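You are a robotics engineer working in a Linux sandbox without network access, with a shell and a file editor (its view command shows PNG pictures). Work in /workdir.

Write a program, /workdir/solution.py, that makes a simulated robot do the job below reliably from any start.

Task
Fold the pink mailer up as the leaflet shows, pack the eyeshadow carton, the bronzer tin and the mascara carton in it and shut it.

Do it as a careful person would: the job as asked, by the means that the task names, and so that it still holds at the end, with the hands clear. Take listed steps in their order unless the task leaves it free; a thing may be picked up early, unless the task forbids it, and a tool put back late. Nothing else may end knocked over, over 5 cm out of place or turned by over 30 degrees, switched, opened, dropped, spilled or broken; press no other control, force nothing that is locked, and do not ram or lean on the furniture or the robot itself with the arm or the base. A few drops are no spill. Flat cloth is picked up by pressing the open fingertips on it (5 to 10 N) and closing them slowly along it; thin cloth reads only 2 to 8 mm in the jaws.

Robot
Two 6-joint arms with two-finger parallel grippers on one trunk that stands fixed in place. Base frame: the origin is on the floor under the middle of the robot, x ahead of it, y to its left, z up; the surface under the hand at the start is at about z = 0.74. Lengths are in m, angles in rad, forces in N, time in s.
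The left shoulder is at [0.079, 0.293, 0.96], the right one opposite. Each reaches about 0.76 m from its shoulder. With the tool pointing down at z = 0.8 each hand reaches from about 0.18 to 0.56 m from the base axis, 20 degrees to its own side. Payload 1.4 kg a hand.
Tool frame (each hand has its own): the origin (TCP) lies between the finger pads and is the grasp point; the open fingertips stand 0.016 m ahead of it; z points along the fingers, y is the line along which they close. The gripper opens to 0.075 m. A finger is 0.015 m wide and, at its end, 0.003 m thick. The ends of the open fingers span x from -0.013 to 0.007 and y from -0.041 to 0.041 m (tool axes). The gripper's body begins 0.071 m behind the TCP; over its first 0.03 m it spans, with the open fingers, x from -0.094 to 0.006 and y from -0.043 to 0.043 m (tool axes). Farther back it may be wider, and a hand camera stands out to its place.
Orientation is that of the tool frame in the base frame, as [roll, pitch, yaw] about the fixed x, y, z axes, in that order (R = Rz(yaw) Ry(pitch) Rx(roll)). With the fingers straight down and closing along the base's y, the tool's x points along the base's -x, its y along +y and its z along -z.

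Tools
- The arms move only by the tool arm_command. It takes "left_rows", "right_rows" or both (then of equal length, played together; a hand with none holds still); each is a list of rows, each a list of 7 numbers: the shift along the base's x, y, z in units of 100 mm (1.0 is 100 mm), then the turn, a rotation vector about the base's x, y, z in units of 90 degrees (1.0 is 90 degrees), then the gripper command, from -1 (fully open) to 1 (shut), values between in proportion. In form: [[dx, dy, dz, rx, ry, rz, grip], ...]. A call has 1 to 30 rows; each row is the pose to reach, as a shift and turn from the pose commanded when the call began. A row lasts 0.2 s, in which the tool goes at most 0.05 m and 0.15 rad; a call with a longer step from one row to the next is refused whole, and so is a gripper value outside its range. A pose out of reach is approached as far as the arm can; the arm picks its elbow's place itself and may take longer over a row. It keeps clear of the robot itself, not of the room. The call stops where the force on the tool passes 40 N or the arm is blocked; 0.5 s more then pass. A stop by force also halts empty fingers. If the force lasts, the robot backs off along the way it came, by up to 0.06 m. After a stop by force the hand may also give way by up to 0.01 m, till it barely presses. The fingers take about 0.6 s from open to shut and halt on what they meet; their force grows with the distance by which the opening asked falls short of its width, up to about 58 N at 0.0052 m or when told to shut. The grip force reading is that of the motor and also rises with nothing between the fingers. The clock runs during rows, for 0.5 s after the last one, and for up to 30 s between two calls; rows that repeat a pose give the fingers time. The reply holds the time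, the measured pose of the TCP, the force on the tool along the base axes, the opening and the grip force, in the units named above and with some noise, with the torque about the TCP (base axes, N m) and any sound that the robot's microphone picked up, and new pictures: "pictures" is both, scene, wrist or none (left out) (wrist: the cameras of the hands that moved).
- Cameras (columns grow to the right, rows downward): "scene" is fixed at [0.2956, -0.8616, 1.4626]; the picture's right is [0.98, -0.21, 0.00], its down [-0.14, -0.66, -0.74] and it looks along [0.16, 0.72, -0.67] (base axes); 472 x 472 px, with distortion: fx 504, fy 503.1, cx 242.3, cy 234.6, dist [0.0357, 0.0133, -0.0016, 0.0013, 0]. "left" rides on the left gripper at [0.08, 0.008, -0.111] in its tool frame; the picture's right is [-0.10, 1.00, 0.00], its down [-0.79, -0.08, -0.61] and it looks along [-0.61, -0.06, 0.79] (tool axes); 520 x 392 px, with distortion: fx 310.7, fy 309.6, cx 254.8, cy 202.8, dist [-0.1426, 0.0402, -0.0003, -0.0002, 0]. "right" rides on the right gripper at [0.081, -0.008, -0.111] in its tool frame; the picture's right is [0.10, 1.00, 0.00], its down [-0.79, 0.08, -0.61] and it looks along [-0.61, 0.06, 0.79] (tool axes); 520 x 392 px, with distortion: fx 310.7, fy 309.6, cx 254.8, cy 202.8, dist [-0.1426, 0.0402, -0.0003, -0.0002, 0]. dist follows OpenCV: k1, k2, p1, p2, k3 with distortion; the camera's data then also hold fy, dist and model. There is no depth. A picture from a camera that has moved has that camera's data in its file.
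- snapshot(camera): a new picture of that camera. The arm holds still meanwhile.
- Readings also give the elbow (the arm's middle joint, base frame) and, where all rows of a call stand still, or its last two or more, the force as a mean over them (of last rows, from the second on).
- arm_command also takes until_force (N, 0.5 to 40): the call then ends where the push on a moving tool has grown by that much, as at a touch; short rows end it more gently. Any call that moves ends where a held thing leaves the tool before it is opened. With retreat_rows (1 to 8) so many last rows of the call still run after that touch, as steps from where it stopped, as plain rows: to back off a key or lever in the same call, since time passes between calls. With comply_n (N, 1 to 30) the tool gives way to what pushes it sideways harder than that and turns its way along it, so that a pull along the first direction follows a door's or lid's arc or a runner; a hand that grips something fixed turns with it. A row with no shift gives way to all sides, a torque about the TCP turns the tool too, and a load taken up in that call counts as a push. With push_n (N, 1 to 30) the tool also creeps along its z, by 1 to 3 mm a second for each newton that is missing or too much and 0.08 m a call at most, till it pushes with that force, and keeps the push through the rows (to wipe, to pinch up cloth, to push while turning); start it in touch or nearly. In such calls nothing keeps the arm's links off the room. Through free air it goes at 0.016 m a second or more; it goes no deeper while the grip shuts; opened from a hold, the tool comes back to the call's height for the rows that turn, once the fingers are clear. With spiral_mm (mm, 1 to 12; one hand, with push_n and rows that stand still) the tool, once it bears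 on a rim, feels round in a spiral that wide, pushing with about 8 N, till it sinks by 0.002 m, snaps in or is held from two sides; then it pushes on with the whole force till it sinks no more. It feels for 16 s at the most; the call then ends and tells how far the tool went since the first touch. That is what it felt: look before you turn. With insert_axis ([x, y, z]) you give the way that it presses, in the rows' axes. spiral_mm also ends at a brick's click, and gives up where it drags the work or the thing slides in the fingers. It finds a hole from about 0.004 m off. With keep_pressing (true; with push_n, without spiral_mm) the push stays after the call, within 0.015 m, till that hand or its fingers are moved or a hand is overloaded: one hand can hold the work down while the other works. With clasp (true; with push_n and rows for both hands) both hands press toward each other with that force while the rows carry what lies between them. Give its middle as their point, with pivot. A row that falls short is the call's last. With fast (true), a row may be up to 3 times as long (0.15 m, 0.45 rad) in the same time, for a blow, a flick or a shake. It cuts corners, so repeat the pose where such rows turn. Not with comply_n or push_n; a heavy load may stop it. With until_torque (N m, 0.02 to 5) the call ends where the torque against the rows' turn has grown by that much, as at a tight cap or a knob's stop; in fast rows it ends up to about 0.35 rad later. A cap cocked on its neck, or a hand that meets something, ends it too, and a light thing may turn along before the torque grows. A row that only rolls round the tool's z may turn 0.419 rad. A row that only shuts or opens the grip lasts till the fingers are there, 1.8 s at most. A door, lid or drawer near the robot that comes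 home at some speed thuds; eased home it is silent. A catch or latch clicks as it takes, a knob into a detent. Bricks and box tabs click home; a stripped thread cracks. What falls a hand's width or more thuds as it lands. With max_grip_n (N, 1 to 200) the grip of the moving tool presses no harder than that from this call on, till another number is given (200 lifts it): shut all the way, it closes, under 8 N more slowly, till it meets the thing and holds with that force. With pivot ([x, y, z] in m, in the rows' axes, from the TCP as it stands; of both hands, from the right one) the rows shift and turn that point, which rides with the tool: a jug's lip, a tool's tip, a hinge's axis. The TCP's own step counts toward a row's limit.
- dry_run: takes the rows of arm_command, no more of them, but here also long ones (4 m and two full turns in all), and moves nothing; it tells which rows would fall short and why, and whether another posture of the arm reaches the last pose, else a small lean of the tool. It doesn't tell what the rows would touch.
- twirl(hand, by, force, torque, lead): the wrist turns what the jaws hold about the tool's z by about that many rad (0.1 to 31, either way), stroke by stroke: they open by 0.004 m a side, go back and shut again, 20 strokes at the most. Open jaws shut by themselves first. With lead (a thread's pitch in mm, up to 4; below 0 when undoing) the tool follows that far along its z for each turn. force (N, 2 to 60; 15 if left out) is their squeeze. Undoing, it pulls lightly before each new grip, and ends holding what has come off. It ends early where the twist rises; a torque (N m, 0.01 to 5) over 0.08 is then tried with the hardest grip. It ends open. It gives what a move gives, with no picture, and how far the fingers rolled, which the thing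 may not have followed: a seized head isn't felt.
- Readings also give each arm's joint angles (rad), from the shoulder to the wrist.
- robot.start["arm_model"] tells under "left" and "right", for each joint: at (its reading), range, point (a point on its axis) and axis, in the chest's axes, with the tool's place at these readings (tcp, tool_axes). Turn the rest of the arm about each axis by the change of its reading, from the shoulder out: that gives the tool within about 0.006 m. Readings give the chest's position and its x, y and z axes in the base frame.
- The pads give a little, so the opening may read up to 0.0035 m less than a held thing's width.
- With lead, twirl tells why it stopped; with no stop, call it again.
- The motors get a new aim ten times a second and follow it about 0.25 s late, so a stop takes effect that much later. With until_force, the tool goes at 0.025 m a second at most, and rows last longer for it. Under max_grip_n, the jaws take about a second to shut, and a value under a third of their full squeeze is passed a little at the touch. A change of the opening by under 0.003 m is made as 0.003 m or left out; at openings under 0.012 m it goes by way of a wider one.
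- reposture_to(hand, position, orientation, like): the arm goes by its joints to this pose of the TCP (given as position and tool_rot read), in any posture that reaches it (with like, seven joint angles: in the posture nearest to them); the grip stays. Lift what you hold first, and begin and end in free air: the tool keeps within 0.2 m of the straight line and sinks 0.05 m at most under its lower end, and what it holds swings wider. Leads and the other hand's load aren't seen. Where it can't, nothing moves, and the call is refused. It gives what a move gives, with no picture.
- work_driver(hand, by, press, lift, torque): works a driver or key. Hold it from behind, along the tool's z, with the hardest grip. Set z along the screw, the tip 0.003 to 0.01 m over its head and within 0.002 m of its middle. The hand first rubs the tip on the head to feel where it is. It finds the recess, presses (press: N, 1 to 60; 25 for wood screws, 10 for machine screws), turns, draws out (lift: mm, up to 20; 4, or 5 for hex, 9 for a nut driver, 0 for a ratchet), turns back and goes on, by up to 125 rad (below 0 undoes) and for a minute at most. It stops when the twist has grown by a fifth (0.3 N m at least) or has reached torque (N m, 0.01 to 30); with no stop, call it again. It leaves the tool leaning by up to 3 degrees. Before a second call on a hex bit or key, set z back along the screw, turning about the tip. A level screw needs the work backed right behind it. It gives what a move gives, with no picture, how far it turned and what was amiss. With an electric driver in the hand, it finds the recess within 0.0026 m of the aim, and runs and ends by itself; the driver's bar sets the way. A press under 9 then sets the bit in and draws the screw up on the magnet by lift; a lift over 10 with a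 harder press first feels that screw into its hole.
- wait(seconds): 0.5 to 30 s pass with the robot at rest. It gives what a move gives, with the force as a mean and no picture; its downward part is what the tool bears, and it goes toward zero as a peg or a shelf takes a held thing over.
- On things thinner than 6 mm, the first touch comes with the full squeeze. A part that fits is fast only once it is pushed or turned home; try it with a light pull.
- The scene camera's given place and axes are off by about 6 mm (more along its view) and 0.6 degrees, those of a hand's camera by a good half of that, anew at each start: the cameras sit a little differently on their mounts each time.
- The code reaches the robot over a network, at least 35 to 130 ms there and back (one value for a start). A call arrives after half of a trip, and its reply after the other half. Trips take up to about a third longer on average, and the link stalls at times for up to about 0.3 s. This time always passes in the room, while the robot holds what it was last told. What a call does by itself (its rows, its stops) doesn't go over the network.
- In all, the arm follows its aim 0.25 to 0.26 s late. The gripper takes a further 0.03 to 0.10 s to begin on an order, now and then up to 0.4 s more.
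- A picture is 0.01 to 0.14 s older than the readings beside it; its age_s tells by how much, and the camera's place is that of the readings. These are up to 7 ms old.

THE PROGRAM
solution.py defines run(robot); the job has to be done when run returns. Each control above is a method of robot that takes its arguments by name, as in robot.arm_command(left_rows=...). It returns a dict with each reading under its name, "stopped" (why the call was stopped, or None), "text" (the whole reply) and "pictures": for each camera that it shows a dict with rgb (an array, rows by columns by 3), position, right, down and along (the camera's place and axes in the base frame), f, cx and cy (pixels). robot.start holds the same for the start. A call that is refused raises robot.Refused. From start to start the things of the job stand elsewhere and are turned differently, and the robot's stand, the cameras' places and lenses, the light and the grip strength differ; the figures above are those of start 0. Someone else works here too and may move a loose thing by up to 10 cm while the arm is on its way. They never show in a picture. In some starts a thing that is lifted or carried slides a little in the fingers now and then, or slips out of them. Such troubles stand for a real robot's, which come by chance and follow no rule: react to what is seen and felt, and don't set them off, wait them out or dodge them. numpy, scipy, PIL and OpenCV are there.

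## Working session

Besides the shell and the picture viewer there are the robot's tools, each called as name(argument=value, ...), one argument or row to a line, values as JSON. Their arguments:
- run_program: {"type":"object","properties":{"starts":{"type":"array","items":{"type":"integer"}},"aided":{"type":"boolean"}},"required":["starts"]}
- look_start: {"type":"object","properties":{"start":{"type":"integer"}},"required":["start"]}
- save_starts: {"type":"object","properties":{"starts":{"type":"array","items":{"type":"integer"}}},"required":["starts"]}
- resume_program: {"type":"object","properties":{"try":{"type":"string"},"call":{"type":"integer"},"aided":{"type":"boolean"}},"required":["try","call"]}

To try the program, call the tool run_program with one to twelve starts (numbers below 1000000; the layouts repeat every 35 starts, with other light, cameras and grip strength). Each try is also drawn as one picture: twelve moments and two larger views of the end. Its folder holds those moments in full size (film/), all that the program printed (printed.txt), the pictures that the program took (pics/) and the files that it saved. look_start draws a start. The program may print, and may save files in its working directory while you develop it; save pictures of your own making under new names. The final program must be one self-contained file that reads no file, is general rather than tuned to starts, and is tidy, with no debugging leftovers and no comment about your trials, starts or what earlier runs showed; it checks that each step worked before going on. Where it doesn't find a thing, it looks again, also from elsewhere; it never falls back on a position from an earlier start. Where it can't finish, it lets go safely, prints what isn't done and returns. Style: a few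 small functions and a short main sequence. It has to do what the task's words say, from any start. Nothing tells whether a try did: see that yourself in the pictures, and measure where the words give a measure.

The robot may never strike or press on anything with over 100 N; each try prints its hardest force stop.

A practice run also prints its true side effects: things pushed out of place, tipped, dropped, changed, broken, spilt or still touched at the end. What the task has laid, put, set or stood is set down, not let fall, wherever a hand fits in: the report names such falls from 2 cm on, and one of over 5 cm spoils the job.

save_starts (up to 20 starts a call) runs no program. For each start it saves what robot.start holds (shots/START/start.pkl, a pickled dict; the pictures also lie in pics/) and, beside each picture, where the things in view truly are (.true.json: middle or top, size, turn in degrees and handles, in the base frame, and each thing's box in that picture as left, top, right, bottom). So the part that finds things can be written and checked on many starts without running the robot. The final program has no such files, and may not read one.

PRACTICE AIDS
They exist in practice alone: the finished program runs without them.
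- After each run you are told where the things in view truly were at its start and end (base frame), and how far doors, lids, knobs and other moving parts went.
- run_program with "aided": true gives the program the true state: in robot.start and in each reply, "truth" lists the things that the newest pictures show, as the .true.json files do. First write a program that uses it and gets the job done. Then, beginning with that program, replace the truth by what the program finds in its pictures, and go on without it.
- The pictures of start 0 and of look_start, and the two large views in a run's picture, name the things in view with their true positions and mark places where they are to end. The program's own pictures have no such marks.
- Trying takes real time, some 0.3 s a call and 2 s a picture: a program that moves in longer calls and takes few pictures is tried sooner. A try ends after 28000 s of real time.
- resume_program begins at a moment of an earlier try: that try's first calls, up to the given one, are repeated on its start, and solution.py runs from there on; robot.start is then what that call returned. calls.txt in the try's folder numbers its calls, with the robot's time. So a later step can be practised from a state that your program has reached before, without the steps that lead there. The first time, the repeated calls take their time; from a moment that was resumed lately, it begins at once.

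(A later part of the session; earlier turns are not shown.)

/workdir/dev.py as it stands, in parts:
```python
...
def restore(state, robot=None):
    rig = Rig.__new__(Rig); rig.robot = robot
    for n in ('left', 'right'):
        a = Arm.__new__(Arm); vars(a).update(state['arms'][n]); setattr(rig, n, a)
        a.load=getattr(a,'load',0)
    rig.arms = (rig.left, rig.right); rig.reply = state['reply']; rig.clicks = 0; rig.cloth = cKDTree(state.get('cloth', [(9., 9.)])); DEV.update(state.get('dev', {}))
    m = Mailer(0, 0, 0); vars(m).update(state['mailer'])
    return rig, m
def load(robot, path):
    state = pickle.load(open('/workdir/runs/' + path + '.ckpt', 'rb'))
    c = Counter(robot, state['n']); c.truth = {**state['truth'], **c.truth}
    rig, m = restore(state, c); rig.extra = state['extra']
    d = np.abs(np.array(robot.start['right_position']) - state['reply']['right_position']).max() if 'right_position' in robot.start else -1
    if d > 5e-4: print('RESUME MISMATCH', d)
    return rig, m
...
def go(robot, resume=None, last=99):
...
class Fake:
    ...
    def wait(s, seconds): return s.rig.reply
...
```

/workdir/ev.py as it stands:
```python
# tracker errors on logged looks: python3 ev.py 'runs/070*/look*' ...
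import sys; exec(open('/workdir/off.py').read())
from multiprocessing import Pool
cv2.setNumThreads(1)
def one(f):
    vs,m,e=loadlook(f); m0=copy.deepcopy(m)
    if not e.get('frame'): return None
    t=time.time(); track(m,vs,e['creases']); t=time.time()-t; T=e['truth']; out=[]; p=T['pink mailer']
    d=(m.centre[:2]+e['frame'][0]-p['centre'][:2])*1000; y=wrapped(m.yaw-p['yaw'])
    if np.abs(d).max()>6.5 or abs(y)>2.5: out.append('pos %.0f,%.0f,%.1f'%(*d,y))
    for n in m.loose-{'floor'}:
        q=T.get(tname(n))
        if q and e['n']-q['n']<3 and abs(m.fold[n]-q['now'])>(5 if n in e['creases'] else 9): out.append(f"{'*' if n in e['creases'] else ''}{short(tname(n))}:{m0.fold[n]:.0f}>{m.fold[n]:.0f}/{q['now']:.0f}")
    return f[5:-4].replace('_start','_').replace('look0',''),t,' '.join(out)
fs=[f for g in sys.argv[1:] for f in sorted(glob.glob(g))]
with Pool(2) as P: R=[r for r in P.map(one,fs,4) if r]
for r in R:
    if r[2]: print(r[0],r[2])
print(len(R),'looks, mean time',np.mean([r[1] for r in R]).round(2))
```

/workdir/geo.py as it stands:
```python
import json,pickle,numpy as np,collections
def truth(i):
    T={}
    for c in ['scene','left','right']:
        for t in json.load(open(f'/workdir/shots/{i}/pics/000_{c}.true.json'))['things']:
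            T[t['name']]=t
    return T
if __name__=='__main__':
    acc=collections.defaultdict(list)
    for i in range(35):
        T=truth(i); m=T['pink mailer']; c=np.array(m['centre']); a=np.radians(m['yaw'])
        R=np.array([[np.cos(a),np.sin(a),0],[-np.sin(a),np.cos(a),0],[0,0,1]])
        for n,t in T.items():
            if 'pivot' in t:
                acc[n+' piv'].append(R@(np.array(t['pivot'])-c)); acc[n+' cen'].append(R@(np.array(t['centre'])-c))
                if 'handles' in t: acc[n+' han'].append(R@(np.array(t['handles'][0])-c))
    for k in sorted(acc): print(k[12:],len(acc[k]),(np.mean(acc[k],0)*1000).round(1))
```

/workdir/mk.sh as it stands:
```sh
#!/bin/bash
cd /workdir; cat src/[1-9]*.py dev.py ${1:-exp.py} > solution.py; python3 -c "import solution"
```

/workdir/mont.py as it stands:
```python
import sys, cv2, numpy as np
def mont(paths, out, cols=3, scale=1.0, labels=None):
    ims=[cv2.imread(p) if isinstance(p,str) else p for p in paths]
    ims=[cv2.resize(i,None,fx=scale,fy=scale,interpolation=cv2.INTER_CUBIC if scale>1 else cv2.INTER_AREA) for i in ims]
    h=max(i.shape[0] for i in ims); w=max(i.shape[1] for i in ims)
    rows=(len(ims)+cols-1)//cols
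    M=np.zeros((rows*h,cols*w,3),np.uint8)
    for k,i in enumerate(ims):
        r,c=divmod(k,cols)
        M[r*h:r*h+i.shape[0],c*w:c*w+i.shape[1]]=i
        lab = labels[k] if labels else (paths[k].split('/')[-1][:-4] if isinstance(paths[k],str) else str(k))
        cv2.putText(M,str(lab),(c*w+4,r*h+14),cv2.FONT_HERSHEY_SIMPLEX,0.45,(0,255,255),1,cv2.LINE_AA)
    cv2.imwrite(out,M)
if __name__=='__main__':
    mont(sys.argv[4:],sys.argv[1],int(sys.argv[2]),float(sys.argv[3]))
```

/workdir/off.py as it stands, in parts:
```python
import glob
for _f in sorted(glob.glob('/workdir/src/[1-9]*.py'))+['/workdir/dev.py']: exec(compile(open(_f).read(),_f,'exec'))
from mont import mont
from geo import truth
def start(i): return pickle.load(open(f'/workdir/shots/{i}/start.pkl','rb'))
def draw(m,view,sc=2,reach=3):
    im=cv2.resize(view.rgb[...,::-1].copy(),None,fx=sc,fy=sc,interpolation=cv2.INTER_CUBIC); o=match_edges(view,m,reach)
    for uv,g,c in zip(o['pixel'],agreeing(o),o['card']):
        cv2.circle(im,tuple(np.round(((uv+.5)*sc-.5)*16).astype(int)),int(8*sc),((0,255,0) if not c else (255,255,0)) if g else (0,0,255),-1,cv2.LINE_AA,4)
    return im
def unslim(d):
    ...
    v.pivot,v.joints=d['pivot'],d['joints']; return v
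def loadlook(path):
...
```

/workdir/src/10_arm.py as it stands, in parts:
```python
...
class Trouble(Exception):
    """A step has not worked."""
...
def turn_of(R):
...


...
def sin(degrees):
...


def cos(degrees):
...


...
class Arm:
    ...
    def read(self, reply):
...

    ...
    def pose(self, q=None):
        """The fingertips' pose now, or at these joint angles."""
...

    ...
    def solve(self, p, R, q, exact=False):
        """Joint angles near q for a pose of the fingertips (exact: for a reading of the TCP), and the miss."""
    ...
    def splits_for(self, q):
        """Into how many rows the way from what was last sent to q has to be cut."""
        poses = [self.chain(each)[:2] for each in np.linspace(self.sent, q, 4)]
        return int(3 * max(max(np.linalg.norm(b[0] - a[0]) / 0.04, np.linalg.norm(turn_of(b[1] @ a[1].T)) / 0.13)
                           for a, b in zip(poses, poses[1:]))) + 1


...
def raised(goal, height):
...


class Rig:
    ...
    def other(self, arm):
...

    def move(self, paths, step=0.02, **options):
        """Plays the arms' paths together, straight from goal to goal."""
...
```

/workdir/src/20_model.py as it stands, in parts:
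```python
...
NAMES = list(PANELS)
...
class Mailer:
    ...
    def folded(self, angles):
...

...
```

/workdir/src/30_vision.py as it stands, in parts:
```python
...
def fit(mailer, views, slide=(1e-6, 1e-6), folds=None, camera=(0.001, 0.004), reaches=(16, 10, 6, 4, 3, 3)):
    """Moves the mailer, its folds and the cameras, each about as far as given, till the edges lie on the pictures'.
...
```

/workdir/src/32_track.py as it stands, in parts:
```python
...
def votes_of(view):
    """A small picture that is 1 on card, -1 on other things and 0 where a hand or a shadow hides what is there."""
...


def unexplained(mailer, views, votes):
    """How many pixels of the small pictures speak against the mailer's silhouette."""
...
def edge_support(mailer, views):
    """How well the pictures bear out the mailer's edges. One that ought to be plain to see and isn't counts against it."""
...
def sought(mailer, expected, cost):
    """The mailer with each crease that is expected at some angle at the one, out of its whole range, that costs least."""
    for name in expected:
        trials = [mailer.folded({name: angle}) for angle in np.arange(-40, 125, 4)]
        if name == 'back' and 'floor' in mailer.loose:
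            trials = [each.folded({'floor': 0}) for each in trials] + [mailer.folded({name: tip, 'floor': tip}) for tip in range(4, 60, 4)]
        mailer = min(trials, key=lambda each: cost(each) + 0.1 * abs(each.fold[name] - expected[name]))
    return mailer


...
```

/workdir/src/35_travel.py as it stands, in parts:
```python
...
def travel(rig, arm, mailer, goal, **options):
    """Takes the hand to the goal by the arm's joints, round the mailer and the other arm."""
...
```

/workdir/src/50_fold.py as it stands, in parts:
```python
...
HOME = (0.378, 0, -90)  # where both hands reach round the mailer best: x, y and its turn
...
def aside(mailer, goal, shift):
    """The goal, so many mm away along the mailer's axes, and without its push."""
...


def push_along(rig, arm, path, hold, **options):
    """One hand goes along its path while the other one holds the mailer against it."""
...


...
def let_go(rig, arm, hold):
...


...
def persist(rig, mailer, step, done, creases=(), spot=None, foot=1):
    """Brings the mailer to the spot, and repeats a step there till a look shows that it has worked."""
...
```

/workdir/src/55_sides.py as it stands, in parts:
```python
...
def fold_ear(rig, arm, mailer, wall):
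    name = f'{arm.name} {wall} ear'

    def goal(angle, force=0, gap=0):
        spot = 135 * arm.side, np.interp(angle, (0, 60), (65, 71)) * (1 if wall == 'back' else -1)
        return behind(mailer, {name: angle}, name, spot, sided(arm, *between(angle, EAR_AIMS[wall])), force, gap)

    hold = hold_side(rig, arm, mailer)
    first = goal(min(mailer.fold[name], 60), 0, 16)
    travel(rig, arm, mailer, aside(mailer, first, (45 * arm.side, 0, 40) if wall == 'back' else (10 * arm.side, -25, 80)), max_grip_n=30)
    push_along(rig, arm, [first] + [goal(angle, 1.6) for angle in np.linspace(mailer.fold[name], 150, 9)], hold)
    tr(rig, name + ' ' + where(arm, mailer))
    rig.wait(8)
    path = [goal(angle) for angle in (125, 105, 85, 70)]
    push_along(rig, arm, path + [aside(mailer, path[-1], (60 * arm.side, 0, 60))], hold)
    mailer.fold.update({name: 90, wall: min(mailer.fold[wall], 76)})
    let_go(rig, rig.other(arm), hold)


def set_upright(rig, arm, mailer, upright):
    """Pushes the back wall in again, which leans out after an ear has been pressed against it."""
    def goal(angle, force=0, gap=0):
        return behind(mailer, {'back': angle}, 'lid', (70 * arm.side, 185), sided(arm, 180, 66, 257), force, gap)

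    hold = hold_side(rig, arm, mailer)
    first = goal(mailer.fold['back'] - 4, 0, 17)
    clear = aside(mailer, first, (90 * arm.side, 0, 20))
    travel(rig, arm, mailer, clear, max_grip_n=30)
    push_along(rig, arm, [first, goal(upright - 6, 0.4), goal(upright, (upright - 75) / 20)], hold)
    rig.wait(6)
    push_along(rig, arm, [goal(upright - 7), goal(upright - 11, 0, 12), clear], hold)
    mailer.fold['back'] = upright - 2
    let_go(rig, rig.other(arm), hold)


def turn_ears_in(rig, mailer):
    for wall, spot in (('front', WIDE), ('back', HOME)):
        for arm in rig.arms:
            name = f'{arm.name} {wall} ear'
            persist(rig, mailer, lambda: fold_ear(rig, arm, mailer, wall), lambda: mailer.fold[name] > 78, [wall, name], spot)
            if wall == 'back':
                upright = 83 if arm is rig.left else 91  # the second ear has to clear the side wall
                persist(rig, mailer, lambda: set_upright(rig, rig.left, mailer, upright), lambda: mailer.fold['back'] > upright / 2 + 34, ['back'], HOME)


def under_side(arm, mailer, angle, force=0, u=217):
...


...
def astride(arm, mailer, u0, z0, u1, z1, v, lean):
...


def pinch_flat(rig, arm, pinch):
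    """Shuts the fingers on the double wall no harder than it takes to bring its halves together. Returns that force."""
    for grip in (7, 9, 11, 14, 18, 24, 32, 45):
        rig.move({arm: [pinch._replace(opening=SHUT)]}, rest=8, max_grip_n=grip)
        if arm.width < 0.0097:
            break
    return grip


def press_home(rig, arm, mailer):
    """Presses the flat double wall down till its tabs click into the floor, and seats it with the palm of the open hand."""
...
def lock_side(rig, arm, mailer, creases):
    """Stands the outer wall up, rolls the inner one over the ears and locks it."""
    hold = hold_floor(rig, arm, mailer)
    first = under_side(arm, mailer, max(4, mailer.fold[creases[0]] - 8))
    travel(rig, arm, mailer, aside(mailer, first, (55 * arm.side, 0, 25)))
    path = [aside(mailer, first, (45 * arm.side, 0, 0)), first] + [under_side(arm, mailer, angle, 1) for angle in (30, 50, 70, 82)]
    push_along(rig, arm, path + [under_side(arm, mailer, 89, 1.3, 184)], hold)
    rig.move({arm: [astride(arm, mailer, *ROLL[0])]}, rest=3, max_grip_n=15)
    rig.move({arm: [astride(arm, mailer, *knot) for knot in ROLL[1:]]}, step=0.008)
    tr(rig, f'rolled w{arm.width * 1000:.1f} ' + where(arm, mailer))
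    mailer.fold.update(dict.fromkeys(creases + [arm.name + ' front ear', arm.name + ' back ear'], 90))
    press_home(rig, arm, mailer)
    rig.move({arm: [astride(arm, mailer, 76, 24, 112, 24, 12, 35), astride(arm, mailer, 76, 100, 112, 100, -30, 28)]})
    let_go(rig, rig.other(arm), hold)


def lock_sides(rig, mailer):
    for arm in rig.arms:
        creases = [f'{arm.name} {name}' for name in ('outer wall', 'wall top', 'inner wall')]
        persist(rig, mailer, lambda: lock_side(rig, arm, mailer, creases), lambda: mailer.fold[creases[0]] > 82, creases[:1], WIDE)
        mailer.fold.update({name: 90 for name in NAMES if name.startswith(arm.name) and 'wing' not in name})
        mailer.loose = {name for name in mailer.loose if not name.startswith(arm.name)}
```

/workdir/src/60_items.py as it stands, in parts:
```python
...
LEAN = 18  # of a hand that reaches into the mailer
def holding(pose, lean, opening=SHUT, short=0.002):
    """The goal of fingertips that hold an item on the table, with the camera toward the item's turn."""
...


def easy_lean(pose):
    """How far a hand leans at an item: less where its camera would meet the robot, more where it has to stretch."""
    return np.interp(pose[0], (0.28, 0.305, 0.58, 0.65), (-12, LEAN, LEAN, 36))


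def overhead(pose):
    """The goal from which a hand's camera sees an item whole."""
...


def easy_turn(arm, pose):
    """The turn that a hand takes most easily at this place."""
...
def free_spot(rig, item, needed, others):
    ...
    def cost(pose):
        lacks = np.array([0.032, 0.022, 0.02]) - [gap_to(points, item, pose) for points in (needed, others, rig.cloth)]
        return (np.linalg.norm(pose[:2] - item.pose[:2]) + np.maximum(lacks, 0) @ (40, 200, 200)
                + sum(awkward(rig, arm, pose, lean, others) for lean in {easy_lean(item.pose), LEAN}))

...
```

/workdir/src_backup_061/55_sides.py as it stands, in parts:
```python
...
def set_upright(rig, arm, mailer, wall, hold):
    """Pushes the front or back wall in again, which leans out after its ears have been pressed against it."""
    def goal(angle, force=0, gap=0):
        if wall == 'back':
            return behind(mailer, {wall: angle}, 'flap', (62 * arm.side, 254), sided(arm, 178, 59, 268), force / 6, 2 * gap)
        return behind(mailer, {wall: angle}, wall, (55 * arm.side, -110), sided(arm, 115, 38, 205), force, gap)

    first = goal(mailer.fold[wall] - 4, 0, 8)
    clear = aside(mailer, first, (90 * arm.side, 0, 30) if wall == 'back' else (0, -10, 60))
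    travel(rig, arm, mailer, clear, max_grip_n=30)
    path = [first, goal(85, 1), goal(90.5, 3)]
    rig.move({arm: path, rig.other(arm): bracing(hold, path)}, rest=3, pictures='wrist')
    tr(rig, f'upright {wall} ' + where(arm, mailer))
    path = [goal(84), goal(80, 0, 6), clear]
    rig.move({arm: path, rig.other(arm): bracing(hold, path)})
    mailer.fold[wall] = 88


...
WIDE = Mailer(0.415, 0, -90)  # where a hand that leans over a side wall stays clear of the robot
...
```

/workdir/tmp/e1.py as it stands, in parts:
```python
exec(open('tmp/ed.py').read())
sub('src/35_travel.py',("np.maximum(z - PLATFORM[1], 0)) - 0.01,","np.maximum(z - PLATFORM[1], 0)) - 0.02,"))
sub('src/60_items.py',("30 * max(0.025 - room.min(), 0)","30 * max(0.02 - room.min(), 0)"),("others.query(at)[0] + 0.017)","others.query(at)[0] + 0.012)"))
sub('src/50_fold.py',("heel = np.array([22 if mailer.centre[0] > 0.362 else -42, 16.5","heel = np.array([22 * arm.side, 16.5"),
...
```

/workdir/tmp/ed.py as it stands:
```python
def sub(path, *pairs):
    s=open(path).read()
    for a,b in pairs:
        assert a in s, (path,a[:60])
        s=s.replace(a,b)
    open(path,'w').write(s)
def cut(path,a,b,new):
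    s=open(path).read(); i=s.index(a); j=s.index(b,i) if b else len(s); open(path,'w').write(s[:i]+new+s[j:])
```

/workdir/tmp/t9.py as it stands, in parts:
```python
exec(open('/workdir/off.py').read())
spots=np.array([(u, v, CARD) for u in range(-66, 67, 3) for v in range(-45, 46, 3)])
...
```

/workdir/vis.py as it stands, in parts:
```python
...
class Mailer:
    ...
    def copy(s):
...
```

```bash
cd /workdir; sed -n '/# the ears/,/# packing the eye/p' runs/076_start13/log.txt | cut -c1-230 | head -75
```

```text
# the ears
216 pinched 2.5 l[ -2. -72.  41.] e[-2. -2. -4.] @376,10,0,-113,0 RFE=-17
223 == 429,-1,-90 err 2,1,0.3 | @435,-1,0,-90,0 BW=86 FW=89
227 left front ear l[-61. -36.  16.] e[ 0. -1. -2.] FW=82 LFE=155
234 == 429,-2,-90 err 2,1,0.4 | LFE=93
238 right front ear r[ 65. -34.  12.] e[ 3.  3. -8.] @435,0,3,-90,2 FW=68 RFE=140 ROW=-2
245 == 428,-1,-90 err 1,1,0.4 RFE:-9/84 | @435,0,0,-90,0 FW=72 RFE=84 ROW=-0
249 right front ear r[ 57. -22.   8.] e[-4.  8.  6.] @437,4,1,-89,0 FW=62 RFE=128
256 == 430,2,-89 err 1,1,-0.1 RFE:-9/84 | FW=72 RFE=84
260 right front ear r[ 59. -20.   7.] e[-3. 10.  6.] @440,8,1,-89,0 FW=62 RFE=124
267 == 433,7,-89 err 1,0,0.5 RFE:-11/84 RBE:-21/-18 | FW=72 RFE=84
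271 right front ear r[ 58. -21.   7.] e[-4.  9.  6.] @442,13,1,-88,0 FW=63 RFE=125
278 == 433,13,-88 err -0,1,0.0 RBE:-22/-18 LBE:-27/-23 | FW=72 RFE=84
281 pinched 2.7 l[ -1. -72.  42.] e[-1. -1. -2.] @439,13,0,-88,0
288 == 377,-1,-90 err 2,1,0.3 | @383,0,0,-90,0 FW=90
292 left back ear l[-57.  42.  25.] e[5. 7. 6.] BW=72 LBE=161 LFE=96
299 == 375,-1,-89 err 0,0,-0.4 RBE:-21/-18 LFE:87/75 LBE:102/96 | LBE=96 LFE=75
310 == 376,-1,-89 err 2,0,-0.4 LFE:84/75 | BW=87
314 right back ear r[56. 42. 20.] e[-5.  8.  3.] @383,2,1,-89,0 BW=73 FW=86 RBE=159 RFE=107 RLW=16
321 == 375,1,-89 err 0,1,-0.0 RLW:0/16 LFE:81/75 LBE:101/96 | FW=83 lid=-2 RBE=95 RFE=77
332 == 381,5,-87 err 2,0,-0.1 RLW:0/16 LBE:100/96 | @387,6,0,-87,0 BW=92 lid=0
# the outer side walls
335 pinched 2.7 l[ 23. -65.  44.] e[-2. -2. -2.] BW=89
343 == 426,8,-89 err 1,2,0.6 BW:90/85 lid:-7/0 ROW:1/5 RWT:-0/4 RIW:-0/4 RLW:0/16 LFE:79/75 | @432,8,2,-90,1 BW=85 FW=89 RIW=4 ROW=5 RWT=4 masc=424,-338,9,-120,0
351 == 426,8,-90 err 2,1,0.3 RLW:0/16 LFE:82/75 | @432,8,0,-90,0 FW=86 RFE=79 RIW=1 ROW=12 RWT=1 masc=422,-338,9,-119,0
354 pinched 2.5 r[-26. -60.  40.] e[-1.  1. -7.] 
362 == 426,-13,-90 err 1,1,0.1 LFE:79/75 | @433,-12,1,-90,1 BW=83 FW=89 LIW=3 LOW=3 LWT=3 bron=528,331,8,116,0
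370 == 429,-15,-90 err 4,-1,-0.1 RBE:100/95 RLW:0/16 | FW=85 LFE=78 LOW=12 ROW=9
# the inner side walls
373 pinched 2.5 l[  0. -64.  44.] e[ 0. -2. -3.] 
380 == 430,-0,-90 err 3,-1,0.1 RLW:0/16 | @434,2,0,-90,0 FW=90 LOW=8
387 rolled w34.4 l[-84.  17.  18.] e[3. 1. 1.] FW=84 LBE=90 LFE=90 LIW=70 LOW=89 LWT=88 bron=528,300,8,117,0
393 G18 w8.9 a90.0 b69.6 u92.1 z1.4 c0 | w18.1 a89.9 b69.3 u90.5 z1.5 c0 l[-92.  15.  19.] e[-1. -1. -1.] LIW=110 LWT=69
399 G9 w9.1 a90.3 b69.7 u92.0 z1.4 c0 | w9.1 a90.1 b90.9 u92.1 z-1.0 c2 | seated w18.2 a89.6 b90.9 u92.0 z-1.0 c2 l[-95.   7.   6.] e[-1. -9. -4.] BW=87 FW=88 LIW=89 LWT=91
406 == 430,0,-90 err 4,-0,-0.2 RLW:0/16 | 
413 rolled w35.0 r[81. 66. 82.] e[-6. 50. 65.] @459,21,0,-74,0 RFE=95 RIW=4 ROW=90 RWT=33 masc=423,-299,9,-124,0
417 G7 w0.0 a90.4 b33.3 u43.2 z127.6 c2 | w0.0 a90.5 b51.7 u30.5 z112.0 c2 | w17.5 a90.6 b39.4 u40.8 z125.5 c2 r[123.  45.  30.] e[32. 30. 11.] RBE=98 RFE=99 RIW=7 RWT=39
419 FAULT stopped in row 13 (right hand): the force on the tool passed its limit at 76 N (the readings are from after the stop); the commanded pose is now the measured one [[0.55, 0.63, 2.03, -0.06, 1.96, 0.5]]
421 G7 w0.0 a90.5 b42.2 u44.4 z129.0 c2 | w0.0 a90.4 b69.9 u23.8 z97.7 c2 | w17.9 a90.3 b71.7 u23.1 z95.5 c2 r[110.   7.   4.] e[ 19.  -9. -16.] @460,36,1,-81,0 RBE=95 RFE=90 RIW=-0 RWT=72
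424 FAULT stopped in row 13 (right hand): the force on the tool passed its limit at 40 N (the readings are from after the stop); the commanded pose is now the measured one [[0.59, 0.62, 2.03, -0.03, 1.93, 0.51]]
426 G7 w0.0 a89.6 b72.9 u23.8 z94.9 c2 | w0.0 a88.8 b74.6 u24.4 z93.7 c2 | w17.9 a90.1 b74.4 u22.4 z92.3 c2 r[105.   5.   5.] e[ 11. -13. -15.] @460,38,0,-80,0 RWT=74
429 FAULT stopped in row 14 (right hand): the arm was blocked (hand on something outside); the commanded pose is now the measured one [[0.59, 0.62, 2.04, -0.04, 1.91, 0.52]]
431 G7 w0.0 a90.0 b74.6 u22.5 z92.1 c2 | w0.0 a90.0 b75.4 u22.2 z91.1 c2 | w17.9 a89.9 b75.0 u22.5 z91.7 c2 r[100.   6.   5.] e[  7. -11. -15.] @462,41,0,-79,0
434 FAULT stopped in row 14 (right hand): the arm was blocked (hand on something outside); the commanded pose is now the measured one [[0.59, 0.62, 2.03, -0.04, 1.91, 0.51]]
436 G7 w0.0 a89.9 b75.3 u22.4 z91.3 c2 | w0.0 a89.9 b76.0 u22.1 z90.4 c2 | w18.1 a90.0 b76.0 u22.0 z90.3 c2 r[101.   5.   4.] e[  7. -12. -16.] 
439 FAULT stopped in row 13 (right hand): the force on the tool passed its limit at 40 N (the readings are from after the stop); the commanded pose is now the measured one [[0.59, 0.62, 2.03, -0.04, 1.91, 0.51]]
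441 G7 w0.0 a90.0 b75.9 u22.0 z90.4 c2 | w0.0 a90.1 b75.9 u21.8 z90.3 c2 | w18.1 a90.1 b75.9 u21.8 z90.3 c2 r[101.   5.   5.] e[  8. -13. -15.] @463,39,0,-79,0
444 FAULT stopped in row 13 (right hand): the arm was blocked (hand on something outside); the commanded pose is now the measured one [[0.59, 0.62, 2.04, -0.03, 1.91, 0.52]]
446 G7 w0.0 a90.1 b75.8 u21.9 z90.4 c2 | w0.0 a90.2 b75.7 u21.8 z90.4 c2 | w18.1 a90.2 b75.6 u21.8 z90.5 c2 r[102.   4.   4.] e[  9. -14. -16.] 
449 FAULT stopped in row 13 (right hand): the arm was blocked (hand on something outside); the commanded pose is now the measured one [[0.59, 0.62, 2.03, -0.04, 1.9, 0.51]]
451 G7 w0.0 a90.3 b75.5 u21.7 z90.5 c2 | w0.0 a90.3 b75.4 u21.7 z90.7 c2 | w18.1 a90.3 b75.4 u21.7 z90.7 c2 r[101.   4.   4.] e[  8. -13. -16.] 
451 TROUBLE the tabs of the right wall do not lock 
463 == 458,36,-78 err 3,-1,-0.3 FW:96/88 RWT:90/75 | RIW=5 RLW=95
# packing the mascara carton
466 pinched 2.5 l[ -2. -50.  48.] e[-2.  2.  1.] @469,34,3,-78,2 FW=91 lid=4 RIW=8 ROW=77 RWT=89
474 == 381,-6,-90 err 3,-0,0.2 ROW:90/77 RIW:90/8 RBE:90/95 RLW:0/85 | @385,-4,0,-90,0 RLW=85
480 items [ 416. -295.   56.] [325. 419.  31.] [521. 296. 110.] 
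487 picked mascara carton w19.4 h2.3 masc=415,-296,10,-123,0
489 set mascara carton w19.6 e[ 2. -2. -0.] masc=435,-362,9,-179,0
497 items [ 429. -358.    1.] [326. 419.  31.] [521. 297.  23.] 
505 picked bronzer tin w52.1 h2.7 bron=525,301,30,117,0
507 set bronzer tin w52.2 e[-1.  2.  3.] bron=560,305,8,133,0
515 items [ 429. -358.    1.] [326. 419.  31.] [553. 301. 110.] 
522 picked mascara carton w19.4 h2.3 masc=427,-366,23,-179,2
527 set mascara carton w19.4 e[10.  2. 15.] @413,-6,0,-91,0 BW=89 lid=18 RIW=59 RLW=87 ROW=86 RWT=74 masc=429,1,35,-101,34
529 set mascara carton w19.4 e[ 6.  6. -1.] @408,-13,0,-92,0 lid=4 RWT=83 masc=423,3,19,-92,25
534 inside mascara carton 0.37 [ 9. 30.] @403,-14,0,-92,0 RIW=40 RLW=93 ROW=71 RWT=66 masc=416,8,12,-92,0
537 == 398,-19,-92 err 3,-2,-0.3 ROW:90/70 RWT:90/67 RIW:90/40 RLW:0/88 | RBE=91 RLW=88
# packing the eyeshadow carton
```

```bash
cd /workdir; for d in runs/07[456]_start*; do echo -n "${d:5}: "; sed -n '/# the front/,/# packing the masc/p' $d/log.txt | grep -oE '^[0-9]+ [a-z=]+ [a-z]*|[LR]LW=-?[0-9]+' | grep -B1 'LW=' | grep -v '^--' | tr '\n' ' '; echo; done; for d in runs/076_start*; do echo -n "${d:5}: "; grep -h 'right back ear' $d/log.txt | cut -c1-110; done;  for d in runs/07[456]_start*; do echo -n "${d:5}: "; grep -h 'front ear' $d/log.txt | cut -d' ' -f4- | tr '\n' '|' | cut -c1-170; echo; done | grep -v '^$'
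```

```text
074_start1: 
074_start16: 
074_start25: 
074_start27: 
074_start31: 
074_start6: 
075_start2: 
075_start3: 
075_start5: 
075_start51: 
075_start60: 
075_start7: 
075_start8: 
075_start9: 
076_start11: 
076_start12: 255 right back RLW=11 376 ==  RLW=16 
076_start13: 314 right back RLW=16 463 ==  RLW=95 
076_start14: 
076_start18: 
076_start20: 
076_start21: 
076_start39: 
076_start44: 
076_start50: 
076_start11: 273 right back ear r[57. 43. 21.] e[-4.  8.  4.] @366,0,1,-90,0 BW=73 RBE=162 RFE=106
076_start12: 255 right back ear r[60. 41. 18.] e[-1.  7.  1.] @371,11,1,-88,0 BW=75 FW=90 RBE=158 RFE=109 RLW=11
076_start13: 314 right back ear r[56. 42. 20.] e[-5.  8.  3.] @383,2,1,-89,0 BW=73 FW=86 RBE=159 RFE=107 RLW=16
076_start14: 264 right back ear r[56. 42. 24.] e[-6.  7.  7.] @376,-6,1,-90,0 BW=71 RBE=158
076_start18: 276 right back ear r[58. 41. 23.] e[-3.  6.  6.] @370,2,1,-90,0 BW=71 RBE=157 RFE=102
076_start20: 245 right back ear r[59. 44. 21.] e[-3.  7.  1.] BW=74 RBE=162 RFE=98
076_start21: 227 right back ear r[58. 42. 24.] e[-3.  7.  7.] BW=72 RBE=157 RFE=102
076_start39: 281 right back ear r[59. 40. 22.] e[-3.  5.  5.] @373,-3,1,-90,0 BW=74 RBE=159 RFE=104
076_start44: 230 right back ear r[60. 42. 24.] e[-1.  7.  6.] @387,-2,1,-89,0 BW=71 RBE=158 RFE=99
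076_start50: 275 right back ear r[56. 42. 25.] e[-5.  7.  8.] BW=72 RBE=158 RFE=96
074_start1: ear l[-63. -35.  15.] e[-1. -0. -2.] FW=84 LFE=154|ear r[ 61. -40.  19.] e[-1. -4.  0.] FW=81 RFE=158|
074_start16: 
074_start25: 
074_start27: ear l[-61. -37.  17.] e[ 1. -2. -1.] FW=81 LFE=157|ear r[ 62. -38.  18.] e[-0. -1. -2.] RFE=156|
074_start31: ear l[-62. -35.  15.] e[ 0. -2. -1.] FW=86 LFE=155|ear r[ 61. -34.  13.] e[-0.  1. -5.] RFE=155|
074_start6: ear l[-61. -37.  15.] e[ 1. -2. -2.] FW=84 LFE=156|ear r[ 63. -38.  18.] e[ 1. -2. -0.] FW=81 RFE=156|
075_start2: ear l[-62. -36.  16.] e[ 0. -2. -1.] FW=83 LFE=154|ear r[ 61. -38.  19.] e[-1. -2.  0.] FW=81 RFE=155|
075_start3: ear l[-62. -36.  16.] e[-0. -1. -2.] FW=82 LFE=153|ear r[ 63. -38.  15.] e[ 1. -2. -5.] RFE=158|
075_start5: ear l[-62. -36.  16.] e[-0. -1. -1.] FW=82 LFE=154|ear r[ 61. -39.  18.] e[-1. -2. -1.] FW=80 RFE=158|
075_start51: ear l[-62. -36.  16.] e[ 0. -1. -2.] FW=81 LFE=156|ear r[ 63. -39.  18.] e[ 1. -2. -2.] @431,-5,1,-91,0 FW=79 RFE=157|
075_start60: ear l[-62. -37.  16.] e[-1. -2. -2.] FW=81 LFE=155|ear r[ 61. -39.  18.] e[-1. -2. -2.] RFE=160|
075_start7: ear l[-60. -36.  17.] e[ 2. -2.  0.] FW=83 LFE=156|ear r[ 64. -37.  14.] e[ 2. -1. -5.] RFE=154|
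075_start8: ear l[-62. -36.  18.] e[-0. -1. -0.] FW=80 LFE=155|ear r[ 64. -39.  19.] e[ 2. -2. -1.] RFE=152|
075_start9: ear l[-60. -38.  19.] e[ 2. -3.  1.] FW=80 LFE=157|ear r[ 62. -38.  18.] e[ 0. -1. -2.] RFE=157|
076_start11: ear l[-62. -37.  14.] e[-0. -3. -2.] FW=84 LFE=158|ear r[ 62. -37.  14.] e[ 0. -1. -5.] RFE=157|
076_start12: ear l[-61. -36.  14.] e[ 1. -2. -2.] FW=85 LFE=159|ear r[ 62. -37.  15.] e[ 0. -1. -3.] RFE=155|
076_start13: ear l[-61. -36.  16.] e[ 0. -1. -2.] FW=82 LFE=155|ear r[ 65. -34.  12.] e[ 3.  3. -8.] @435,0,3,-90,2 FW=68 RFE=140 ROW=-2|ear r[ 57. -22.   8.] e[-4.  8.  6.] @437,4,1,
076_start14: ear l[-63. -37.  17.] e[-1. -2. -0.] FW=80 LFE=154|ear r[ 62. -38.  19.] e[ 0. -1. -1.] RFE=156|
076_start18: ear l[-61. -37.  15.] e[ 1. -2. -1.] FW=84 LFE=155|ear r[ 61. -39.  17.] e[-0. -3. -2.] FW=82 RFE=156|
076_start20: ear l[-62. -37.  16.] e[ 0. -2. -1.] FW=80 LFE=156|ear r[ 62. -37.  14.] e[ 0.  0. -6.] @438,2,1,-90,0 RFE=157|
076_start21: ear l[-62. -37.  16.] e[ 0. -2. -1.] FW=80 LFE=155|ear r[ 62. -38.  19.] e[ 0. -1. -2.] RFE=157|
076_start39: ear l[-63. -36.  16.] e[-2. -1. -1.] FW=81 LFE=156|ear r[ 63. -39.  19.] e[ 1. -2. -1.] RFE=158|
076_start44: ear l[-61. -36.  16.] e[ 0. -1. -2.] FW=81 LFE=153|ear r[ 63. -39.  18.] e[ 1. -2. -2.] RFE=156|
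076_start50: ear l[-61. -35.  16.] e[ 1. -2. -0.] FW=85 LFE=157|ear r[ 62. -38.  16.] e[ 1. -3. -2.] RFE=155|
```

```bash
cd /workdir; python3 sv.py 076_start13 'look0245' 2 1.0
```

```text
0245 428,-1,-89.6 err 1,1,0.4 RFE:-9/84 {'LBE': -26, 'lid': 0, 'RFE': -9, 'LFE': 93, 'front': 121, 'back': 87, 'RBE': -21}
```

View /workdir/tmp/a.png

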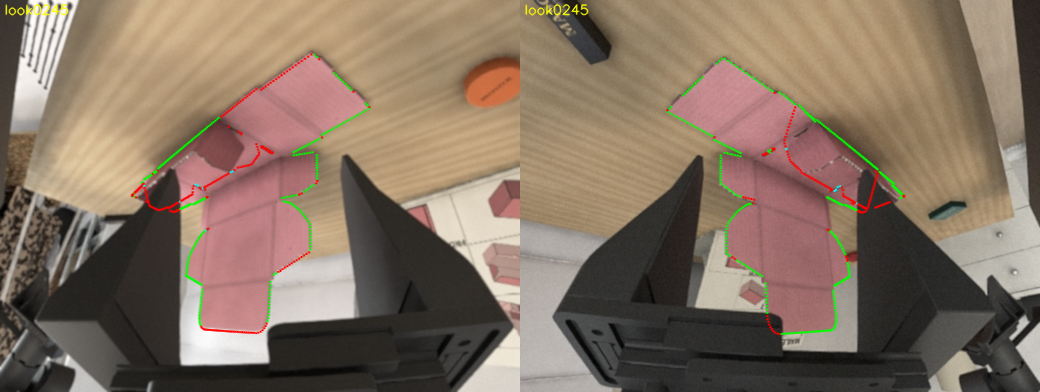

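```bash
cd /workdir; cat > tmp/t6.py <<'E'
import sys; exec(open('/workdir/off.py').read())
vs,m,e=loadlook('runs/076_start13/look0245.pkl'); print({k:round(v) for k,v in m.fold.items() if k in m.loose}, e['creases'])
m=m.folded({'front':72,'right front ear':84}); L=[copy.copy(v) for v in vs]
fit(m,L,(0.01,0.05),{n:3 for n in m.loose},reaches=(10,7,5,3,3)); print({k:round(v) for k,v in m.fold.items() if k in m.loose})
votes=[votes_of(v) for v in vs]
for f in range(56,125,8):
    print(f,[(a,round(unexplained(m.folded({'front':f,'right front ear':a}),L,votes)),round(edge_support(m.folded({'front':f,'right front ear':a}),L))) for a in (-9,40,84,92)])
E
python3 tmp/t6.py
```

```text
{'front': 76, 'back': 87, 'lid': 0, 'right front ear': 90, 'right back ear': -20, 'left front ear': 94, 'left back ear': -25} ['front', 'right front ear']
{'front': 71, 'back': 86, 'lid': 0, 'right front ear': 85, 'right back ear': -21, 'left front ear': 95, 'left back ear': -26}
56 [(-9, 646, 391), (40, 599, 382), (84, 592, 389), (92, 588, 389)]
64 [(-9, 515, 393), (40, 485, 393), (84, 481, 405), (92, 479, 403)]
72 [(-9, 497, 456), (40, 480, 481), (84, 475, 494), (92, 475, 495)]
80 [(-9, 491, 456), (40, 474, 492), (84, 473, 498), (92, 472, 498)]
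88 [(-9, 489, 463), (40, 470, 490), (84, 470, 491), (92, 470, 492)]
96 [(-9, 484, 472), (40, 469, 488), (84, 469, 488), (92, 469, 490)]
104 [(-9, 476, 483), (40, 469, 488), (84, 469, 489), (92, 469, 489)]
112 [(-9, 472, 491), (40, 469, 490), (84, 469, 490), (92, 469, 489)]
120 [(-9, 469, 502), (40, 469, 494), (84, 469, 496), (92, 469, 495)]
```

```bash
cd /workdir; cat > tmp/t7.py <<'E'
import sys; exec(open('/workdir/off.py').read())
for tag in ('076_start12','076_start21','076_start44'):
    state=pickle.load(open(f'/workdir/runs/{tag}/s0.ckpt','rb')); RIG,M=restore(state); a=RIG.left
    if tag[-2:]=='12': print(a.range.round(2).tolist(), a.points[0].round(3))
    def q(g):
        q,miss=a.solve(g.p,g.R,np.array([0,1.,1,1,1.57,0])); return '%.2f/%.2f%s'%(q[2],q[3],'!' if miss>.002 else '')
    for r in (.46,.49,.52,.55,.58):
        p=(.079+r*cos(10),.293+r*sin(10)); pose=(*p,easy_turn(a,np.array(p)))
        print(tag[-2:],r,'over',q(overhead(pose)),[(l,q(holding(pose,l)),q(raised(holding(pose,l),.065))) for l in (18,30,42)])
E
python3 tmp/t7.py; python3 - <<'E'
import json,glob
import numpy as np
R=[]
for k in range(35):
    T=json.load(open(glob.glob(f'/workdir/shots/{k}/pics/*scene*.true.json')[0])); T=T if isinstance(T,list) else T.get('things',T)
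    for t in T:
        if 'carton' in t['name'] or 'tin' in t['name']:
            x,y=t['centre'][:2]; r=np.hypot(x-.079,abs(y)-.293)
            if r>.46: R.append((k,t['name'][:4],round(x,3),round(y,3),round(r,3)))
print(R)
E
```

```text
[[-2.58, 3.02], [-1.54, 2.06], [0.03, 3.05], [-1.54, 1.54], [0.03, 3.11], [-2.06, 2.06]] [0.06  0.3   0.919]
12 0.46 over 1.69/0.82 [(18, '1.37/0.63', '1.28/0.82'), (30, '1.70/0.24', '1.64/0.44'), (42, '1.96/-0.16', '1.92/0.05')]
12 0.49 over 1.61/0.80 [(18, '1.13/0.75', '1.03/0.94'), (30, '1.52/0.32', '1.45/0.51'), (42, '1.80/-0.08', '1.76/0.11')]
12 0.52 over 1.54/0.78 [(18, '0.81/0.91', '0.66/1.11'), (30, '1.31/0.43', '1.24/0.61'), (42, '1.63/0.00', '1.59/0.19')]
12 0.55 over 1.46/0.76 [(18, '0.10/1.26!', '0.20/1.33!'), (30, '1.06/0.55', '0.97/0.73'), (42, '1.44/0.10', '1.40/0.28')]
12 0.58 over 1.37/0.74 [(18, '0.20/1.20!', '0.20/1.31!'), (30, '0.69/0.73', '0.52/0.95'), (42, '1.22/0.21', '1.17/0.38')]
21 0.46 over 1.73/0.75 [(18, '1.42/0.56', '1.34/0.75'), (30, '1.74/0.16', '1.68/0.36'), (42, '2.00/-0.23', '1.96/-0.02')]
21 0.49 over 1.66/0.73 [(18, '1.19/0.67', '1.09/0.86'), (30, '1.56/0.25', '1.50/0.44'), (42, '1.85/-0.15', '1.81/0.04')]
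21 0.52 over 1.58/0.71 [(18, '0.89/0.82', '0.75/1.02'), (30, '1.36/0.35', '1.29/0.53'), (42, '1.68/-0.07', '1.64/0.12')]
21 0.55 over 1.51/0.69 [(18, '0.06/1.28!', '0.20/1.29!'), (30, '1.12/0.47', '1.03/0.65'), (42, '1.49/0.03', '1.45/0.20')]
21 0.58 over 1.42/0.67 [(18, '0.20/1.15!', '0.20/1.27!'), (30, '0.78/0.64', '0.64/0.84'), (42, '1.27/0.14', '1.22/0.30')]
44 0.46 over 1.73/0.68 [(18, '1.42/0.47', '1.34/0.66'), (30, '1.74/0.08', '1.68/0.28'), (42, '1.99/-0.31', '1.96/-0.10')]
44 0.49 over 1.66/0.65 [(18, '1.20/0.58', '1.10/0.77'), (30, '1.56/0.17', '1.50/0.36'), (42, '1.84/-0.23', '1.80/-0.04')]
44 0.52 over 1.58/0.63 [(18, '0.91/0.72', '0.78/0.92'), (30, '1.36/0.27', '1.30/0.45'), (42, '1.67/-0.15', '1.63/0.04')]
44 0.55 over 1.51/0.61 [(18, '0.22/1.07', '0.06/1.27!'), (30, '1.13/0.38', '1.05/0.56'), (42, '1.49/-0.05', '1.45/0.12')]
44 0.58 over 1.42/0.59 [(18, '0.20/1.07!', '0.20/1.18!'), (30, '0.80/0.55', '0.68/0.74'), (42, '1.27/0.05', '1.23/0.22')]
[(5, 'bron', 0.559, 0.346, np.float64(0.483)), (9, 'bron', 0.603, 0.346, np.float64(0.527)), (9, 'masc', 0.531, -0.422, np.float64(0.47)), (11, 'bron', 0.569, 0.196, np.float64(0.5)), (12, 'bron', 0.587, 0.409, np.float64(0.521)), (21, 'bron', 0.595, 0.341, np.float64(0.518)), (26, 'bron', 0.541, 0.314, np.float64(0.462)), (26, 'masc', 0.529, -0.412, np.float64(0.465)), (28, 'bron', 0.614, 0.32, np.float64(0.536)), (29, 'bron', 0.592, 0.225, np.float64(0.517)), (30, 'bron', 0.551, 0.279, np.float64(0.472)), (31, 'bron', 0.547, 0.261, np.float64(0.469)), (34, 'bron', 0.539, 0.376, np.float64(0.467))]
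```

```bash
cd /workdir; python3 - <<'E'
exec(open('tmp/ed.py').read())
sub('src/55_sides.py',
("def set_upright(rig, arm, mailer, upright):","def set_upright(rig, arm, mailer):"),
("after an ear has been pressed against it","after its ears have been pressed against it"),
("[first, goal(upright - 6, 0.4), goal(upright, (upright - 75) / 20)], hold)","[first, goal(85, 0.4), goal(91, 0.8)], hold)"),
("[goal(upright - 7), goal(upright - 11, 0, 12), clear]","[goal(84), goal(80, 0, 12), clear]"),
("    mailer.fold['back'] = upright - 2\n    let_go","    mailer.fold['back'] = 88\n    let_go"),
("""            if wall == 'back':
                upright = 83 if arm is rig.left else 91  # the second ear has to clear the side wall
                persist(rig, mailer, lambda: set_upright(rig, rig.left, mailer, upright), lambda: mailer.fold['back'] > upright / 2 + 34, ['back'], HOME)
""","""    persist(rig, mailer, lambda: set_upright(rig, rig.left, mailer), lambda: mailer.fold['back'] > 79, ['back'], HOME)
"""),
("""    name = f'{arm.name} {wall} ear'

    def goal(angle, force=0, gap=0):
        spot = 135 * arm.side, np.interp(angle, (0, 60), (65, 71)) * (1 if wall == 'back' else -1)
""","""    \"\"\"Pushes the ear low down, so that its wall gives little; higher where that leans out, so that the fingertip stays on it.\"\"\"
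    name, higher = f'{arm.name} {wall} ear', np.clip((88 - mailer.fold[wall]) / 3, 0, 5) + 2 * (wall == 'front')

    def goal(angle, force=0, gap=0):
        spot = 135 * arm.side, (np.interp(angle, (0, 60), (65, 71)) + higher) * (1 if wall == 'back' else -1)
"""),
("""        if arm.width < 0.0097:
            break
    return grip
""","""        if arm.width < 0.0097:
            break
    if arm.width < 0.006:
        raise Trouble(f'the {arm.name} inner wall is not in the fingers')
    return grip
"""),
("""    mailer.fold.update(dict.fromkeys(creases + [arm.name + ' front ear', arm.name + ' back ear'], 90))
    press_home(rig, arm, mailer)
    rig.move({arm: [astride(arm, mailer, 76, 24, 112, 24, 12, 35), astride(arm, mailer, 76, 100, 112, 100, -30, 28)]})
    let_go(rig, rig.other(arm), hold)
""","""    mailer.fold.update(zip(creases, (75, 70, 50)))
    press_home(rig, arm, mailer)
    mailer.fold.update({name: 90 for name in NAMES if name.startswith(arm.name) and 'wing' not in name})
    mailer.loose = {name for name in mailer.loose if not name.startswith(arm.name)}
    mailer.locked.add(arm.name)
    rig.move({arm: [astride(arm, mailer, 76, 24, 112, 24, 12, 35), astride(arm, mailer, 76, 100, 112, 100, -30, 28)]})
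    let_go(rig, rig.other(arm), hold)
"""),
("""lambda: mailer.fold[creases[0]] > 82, creases[:1], WIDE)
        mailer.fold.update({name: 90 for name in NAMES if name.startswith(arm.name) and 'wing' not in name})
        mailer.loose = {name for name in mailer.loose if not name.startswith(arm.name)}
""","""
                lambda: arm.name in mailer.locked and mailer.fold[creases[0]] > 82, creases[:1], WIDE)
        mailer.fold[creases[0]] = 90
        mailer.loose.remove(creases[0])
"""),
("lock_side(rig, arm, mailer, creases), \n","lock_side(rig, arm, mailer, creases),\n"))
sub('src/32_track.py',
("np.arange(-40, 125, 4)]","np.arange(-40, 100 if name in ('front', 'back') else 125, 4)]"),
("0.1 * abs(each.fold[name]","0.2 * abs(each.fold[name]"))
sub('src/60_items.py',
("""    return np.interp(pose[0], (0.28, 0.305, 0.58, 0.65), (-12, LEAN, LEAN, 36))
""","""    stretch = np.hypot(pose[0] - 0.079, abs(pose[1]) - 0.293)
    return np.interp(pose[0], (0.28, 0.305), (-12, LEAN)) + np.interp(stretch, (0.475, 0.5, 0.57), (0, 8, 22))
"""),
("""+ np.maximum(lacks, 0) @ (40, 200, 200)
""","""+ np.maximum(lacks, 0) @ (40, 200, 200) + abs(easy_lean(pose) - LEAN)
"""))
sub('src/10_arm.py',
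("""        return int(3 * max(max(np.linalg.norm(b[0] - a[0]) / 0.04, np.linalg.norm(turn_of(b[1] @ a[1].T)) / 0.13)
                           for a, b in zip(poses, poses[1:]))) + 1
""","""        steps = [max(np.linalg.norm(b[0] - a[0]) / 0.04, np.linalg.norm(turn_of(b[1] @ a[1].T)) / 0.13) for a, b in zip(poses, poses[1:])]
        return int(max(3 * max(steps), np.abs(q - self.sent)[:3].max() / 0.12)) + 1
"""))
E
grep -n "loose" src/20_model.py; for r in 075_start5 076_start11; do grep -B3 -A3 '^298 TROUBLE' runs/$r/log.txt | cut -c1-210; done; grep -E '^ *(29[5-8])[ .:]' runs/076_start11/calls.txt | cut -c1-200
```

```text
96:        self.loose = set()  # the creases that may give a little at any time
291 == 428,20,-89 err 1,-0,0.5 LFE:86/75 LBE:99/96 | @432,12,0,-90,0 ROW=12 RWT=1
294 pinched 2.4 r[-25. -59.  42.] e[ 0. -2. -4.] 
298 FAULT stopped in row 7 (left hand): the force on the tool passed its limit at 40 N (the readings are from after the stop); the commanded pose is now the measured one [[-0.24, 1.16, 1.36, 1.02, 0.56, -0.48]]
298 TROUBLE stopped in row 7 (left hand): the force on the tool passed its limit at 40 N (the readings are from after the stop); the commanded pose is now the measured one @419,-6,20,-90,17 FW=56
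IK left 4mm 1deg [0.427 0.326 0.819] [-0.42  1.16  1.05  1.51  0.65 -0.73]
310 == 413,1,-89 err 2,-1,0.6 LFE:84/75 LBE:99/96 | @416,-6,0,-90,0 BW=80 FW=76 RIW=1
313 pinched 2.4 r[-22. -62.  43.] e[ 3.  0. -4.] @419,-6,0,-91,0 FW=83
# the outer side walls
294 pinched 2.5 l[ 22. -59.  44.] e[-3. -1. -3.] BW=90
298 FAULT stopped in row 7 (right hand): the force on the tool passed its limit at 40 N (the readings are from after the stop); the commanded pose is now the measured one [[-0.25, 1.17, 1.33, 1.09, 0.62, -0.48]
298 TROUBLE stopped in row 7 (right hand): the force on the tool passed its limit at 40 N (the readings are from after the stop); the commanded pose is now the measured one @411,4,24,-89,13 BW=84 FW=58
309 == 418,-0,-90 err 2,-0,0.1 RFE:82/78 LFE:86/76 | @409,4,0,-90,0 BW=82 FW=73
312 pinched 2.6 l[ 23. -61.  45.] e[-2.  1. -2.] @411,4,0,-89,0 FW=82
320 == 425,10,-90 err 2,-0,-0.6 ROW:-1/4 RFE:82/78 LFE:85/76 | @415,14,1,-89,0 FW=90 RIW=3 ROW=4 RWT=3
295 736.7 s arm_command
296 739.5 s arm_command
297 741.4 s arm_command
298 742.1 s reposture_to
```

```bash
cd /workdir; python3 - <<'E'
exec(open('tmp/ed.py').read())
sub('src/20_model.py',("        self.loose = set()  # the creases that may give a little at any time\n","        self.loose = set()  # the creases that may give a little at any time\n        self.locked = set()  # the sides whose tabs have clicked home\n"))
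sub('src/55_sides.py',
("""    first = under_side(arm, mailer, max(4, mailer.fold[creases[0]] - 8))
    travel(rig, arm, mailer, aside(mailer, first, (55 * arm.side, 0, 25)))
    path = [aside(mailer, first, (45 * arm.side, 0, 0)), first] + [under_side(arm, mailer, angle, 1) for angle in (30, 50, 70, 82)]
    push_along(rig, arm, path + [under_side(arm, mailer, 89, 1.3, 184)], hold)
""","""    start, u = max(4, mailer.fold[creases[0]] - 8), 217 if mailer.fold[creases[1]] < 30 else 158
    first = under_side(arm, mailer, start, 0, u)
    travel(rig, arm, mailer, aside(mailer, first, (55 * arm.side, 0, 25)))
    path = [aside(mailer, first, (45 * arm.side, 0, 0)), first] + [under_side(arm, mailer, angle, 1, u) for angle in (30, 50, 70, 82) if angle > start]
    push_along(rig, arm, path + [under_side(arm, mailer, 89, 1.3, min(u, 184))], hold)
"""),
("""    mailer.fold.update(zip(creases, (75, 70, 50)))
""","""    mailer.fold.update(zip(creases, (60, 55, 45)))  # as they spring back unless they lock
    mailer.loose.update(creases)
"""))
E
cat > exp2.py <<'E'
_ph = press_home
SEEN = set()
def press_home(rig, arm, mailer):
    if arm.name not in SEEN:
        SEEN.add(arm.name)
        pinch = astride(arm, mailer, 85, 17, 103, 17, 16, 35); pinch_flat(rig, arm, pinch); rig.wait(20)
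        rig.move({arm: [pinch]})
        raise Trouble('test')
    _ph(rig, arm, mailer)
def run(robot): go(robot, last=5)
E
./mk.sh exp2.py; (python3 ev.py 'runs/076*/look*' > tmp/ev076.txt 2>&1 &)
```

```text
(no output)
```

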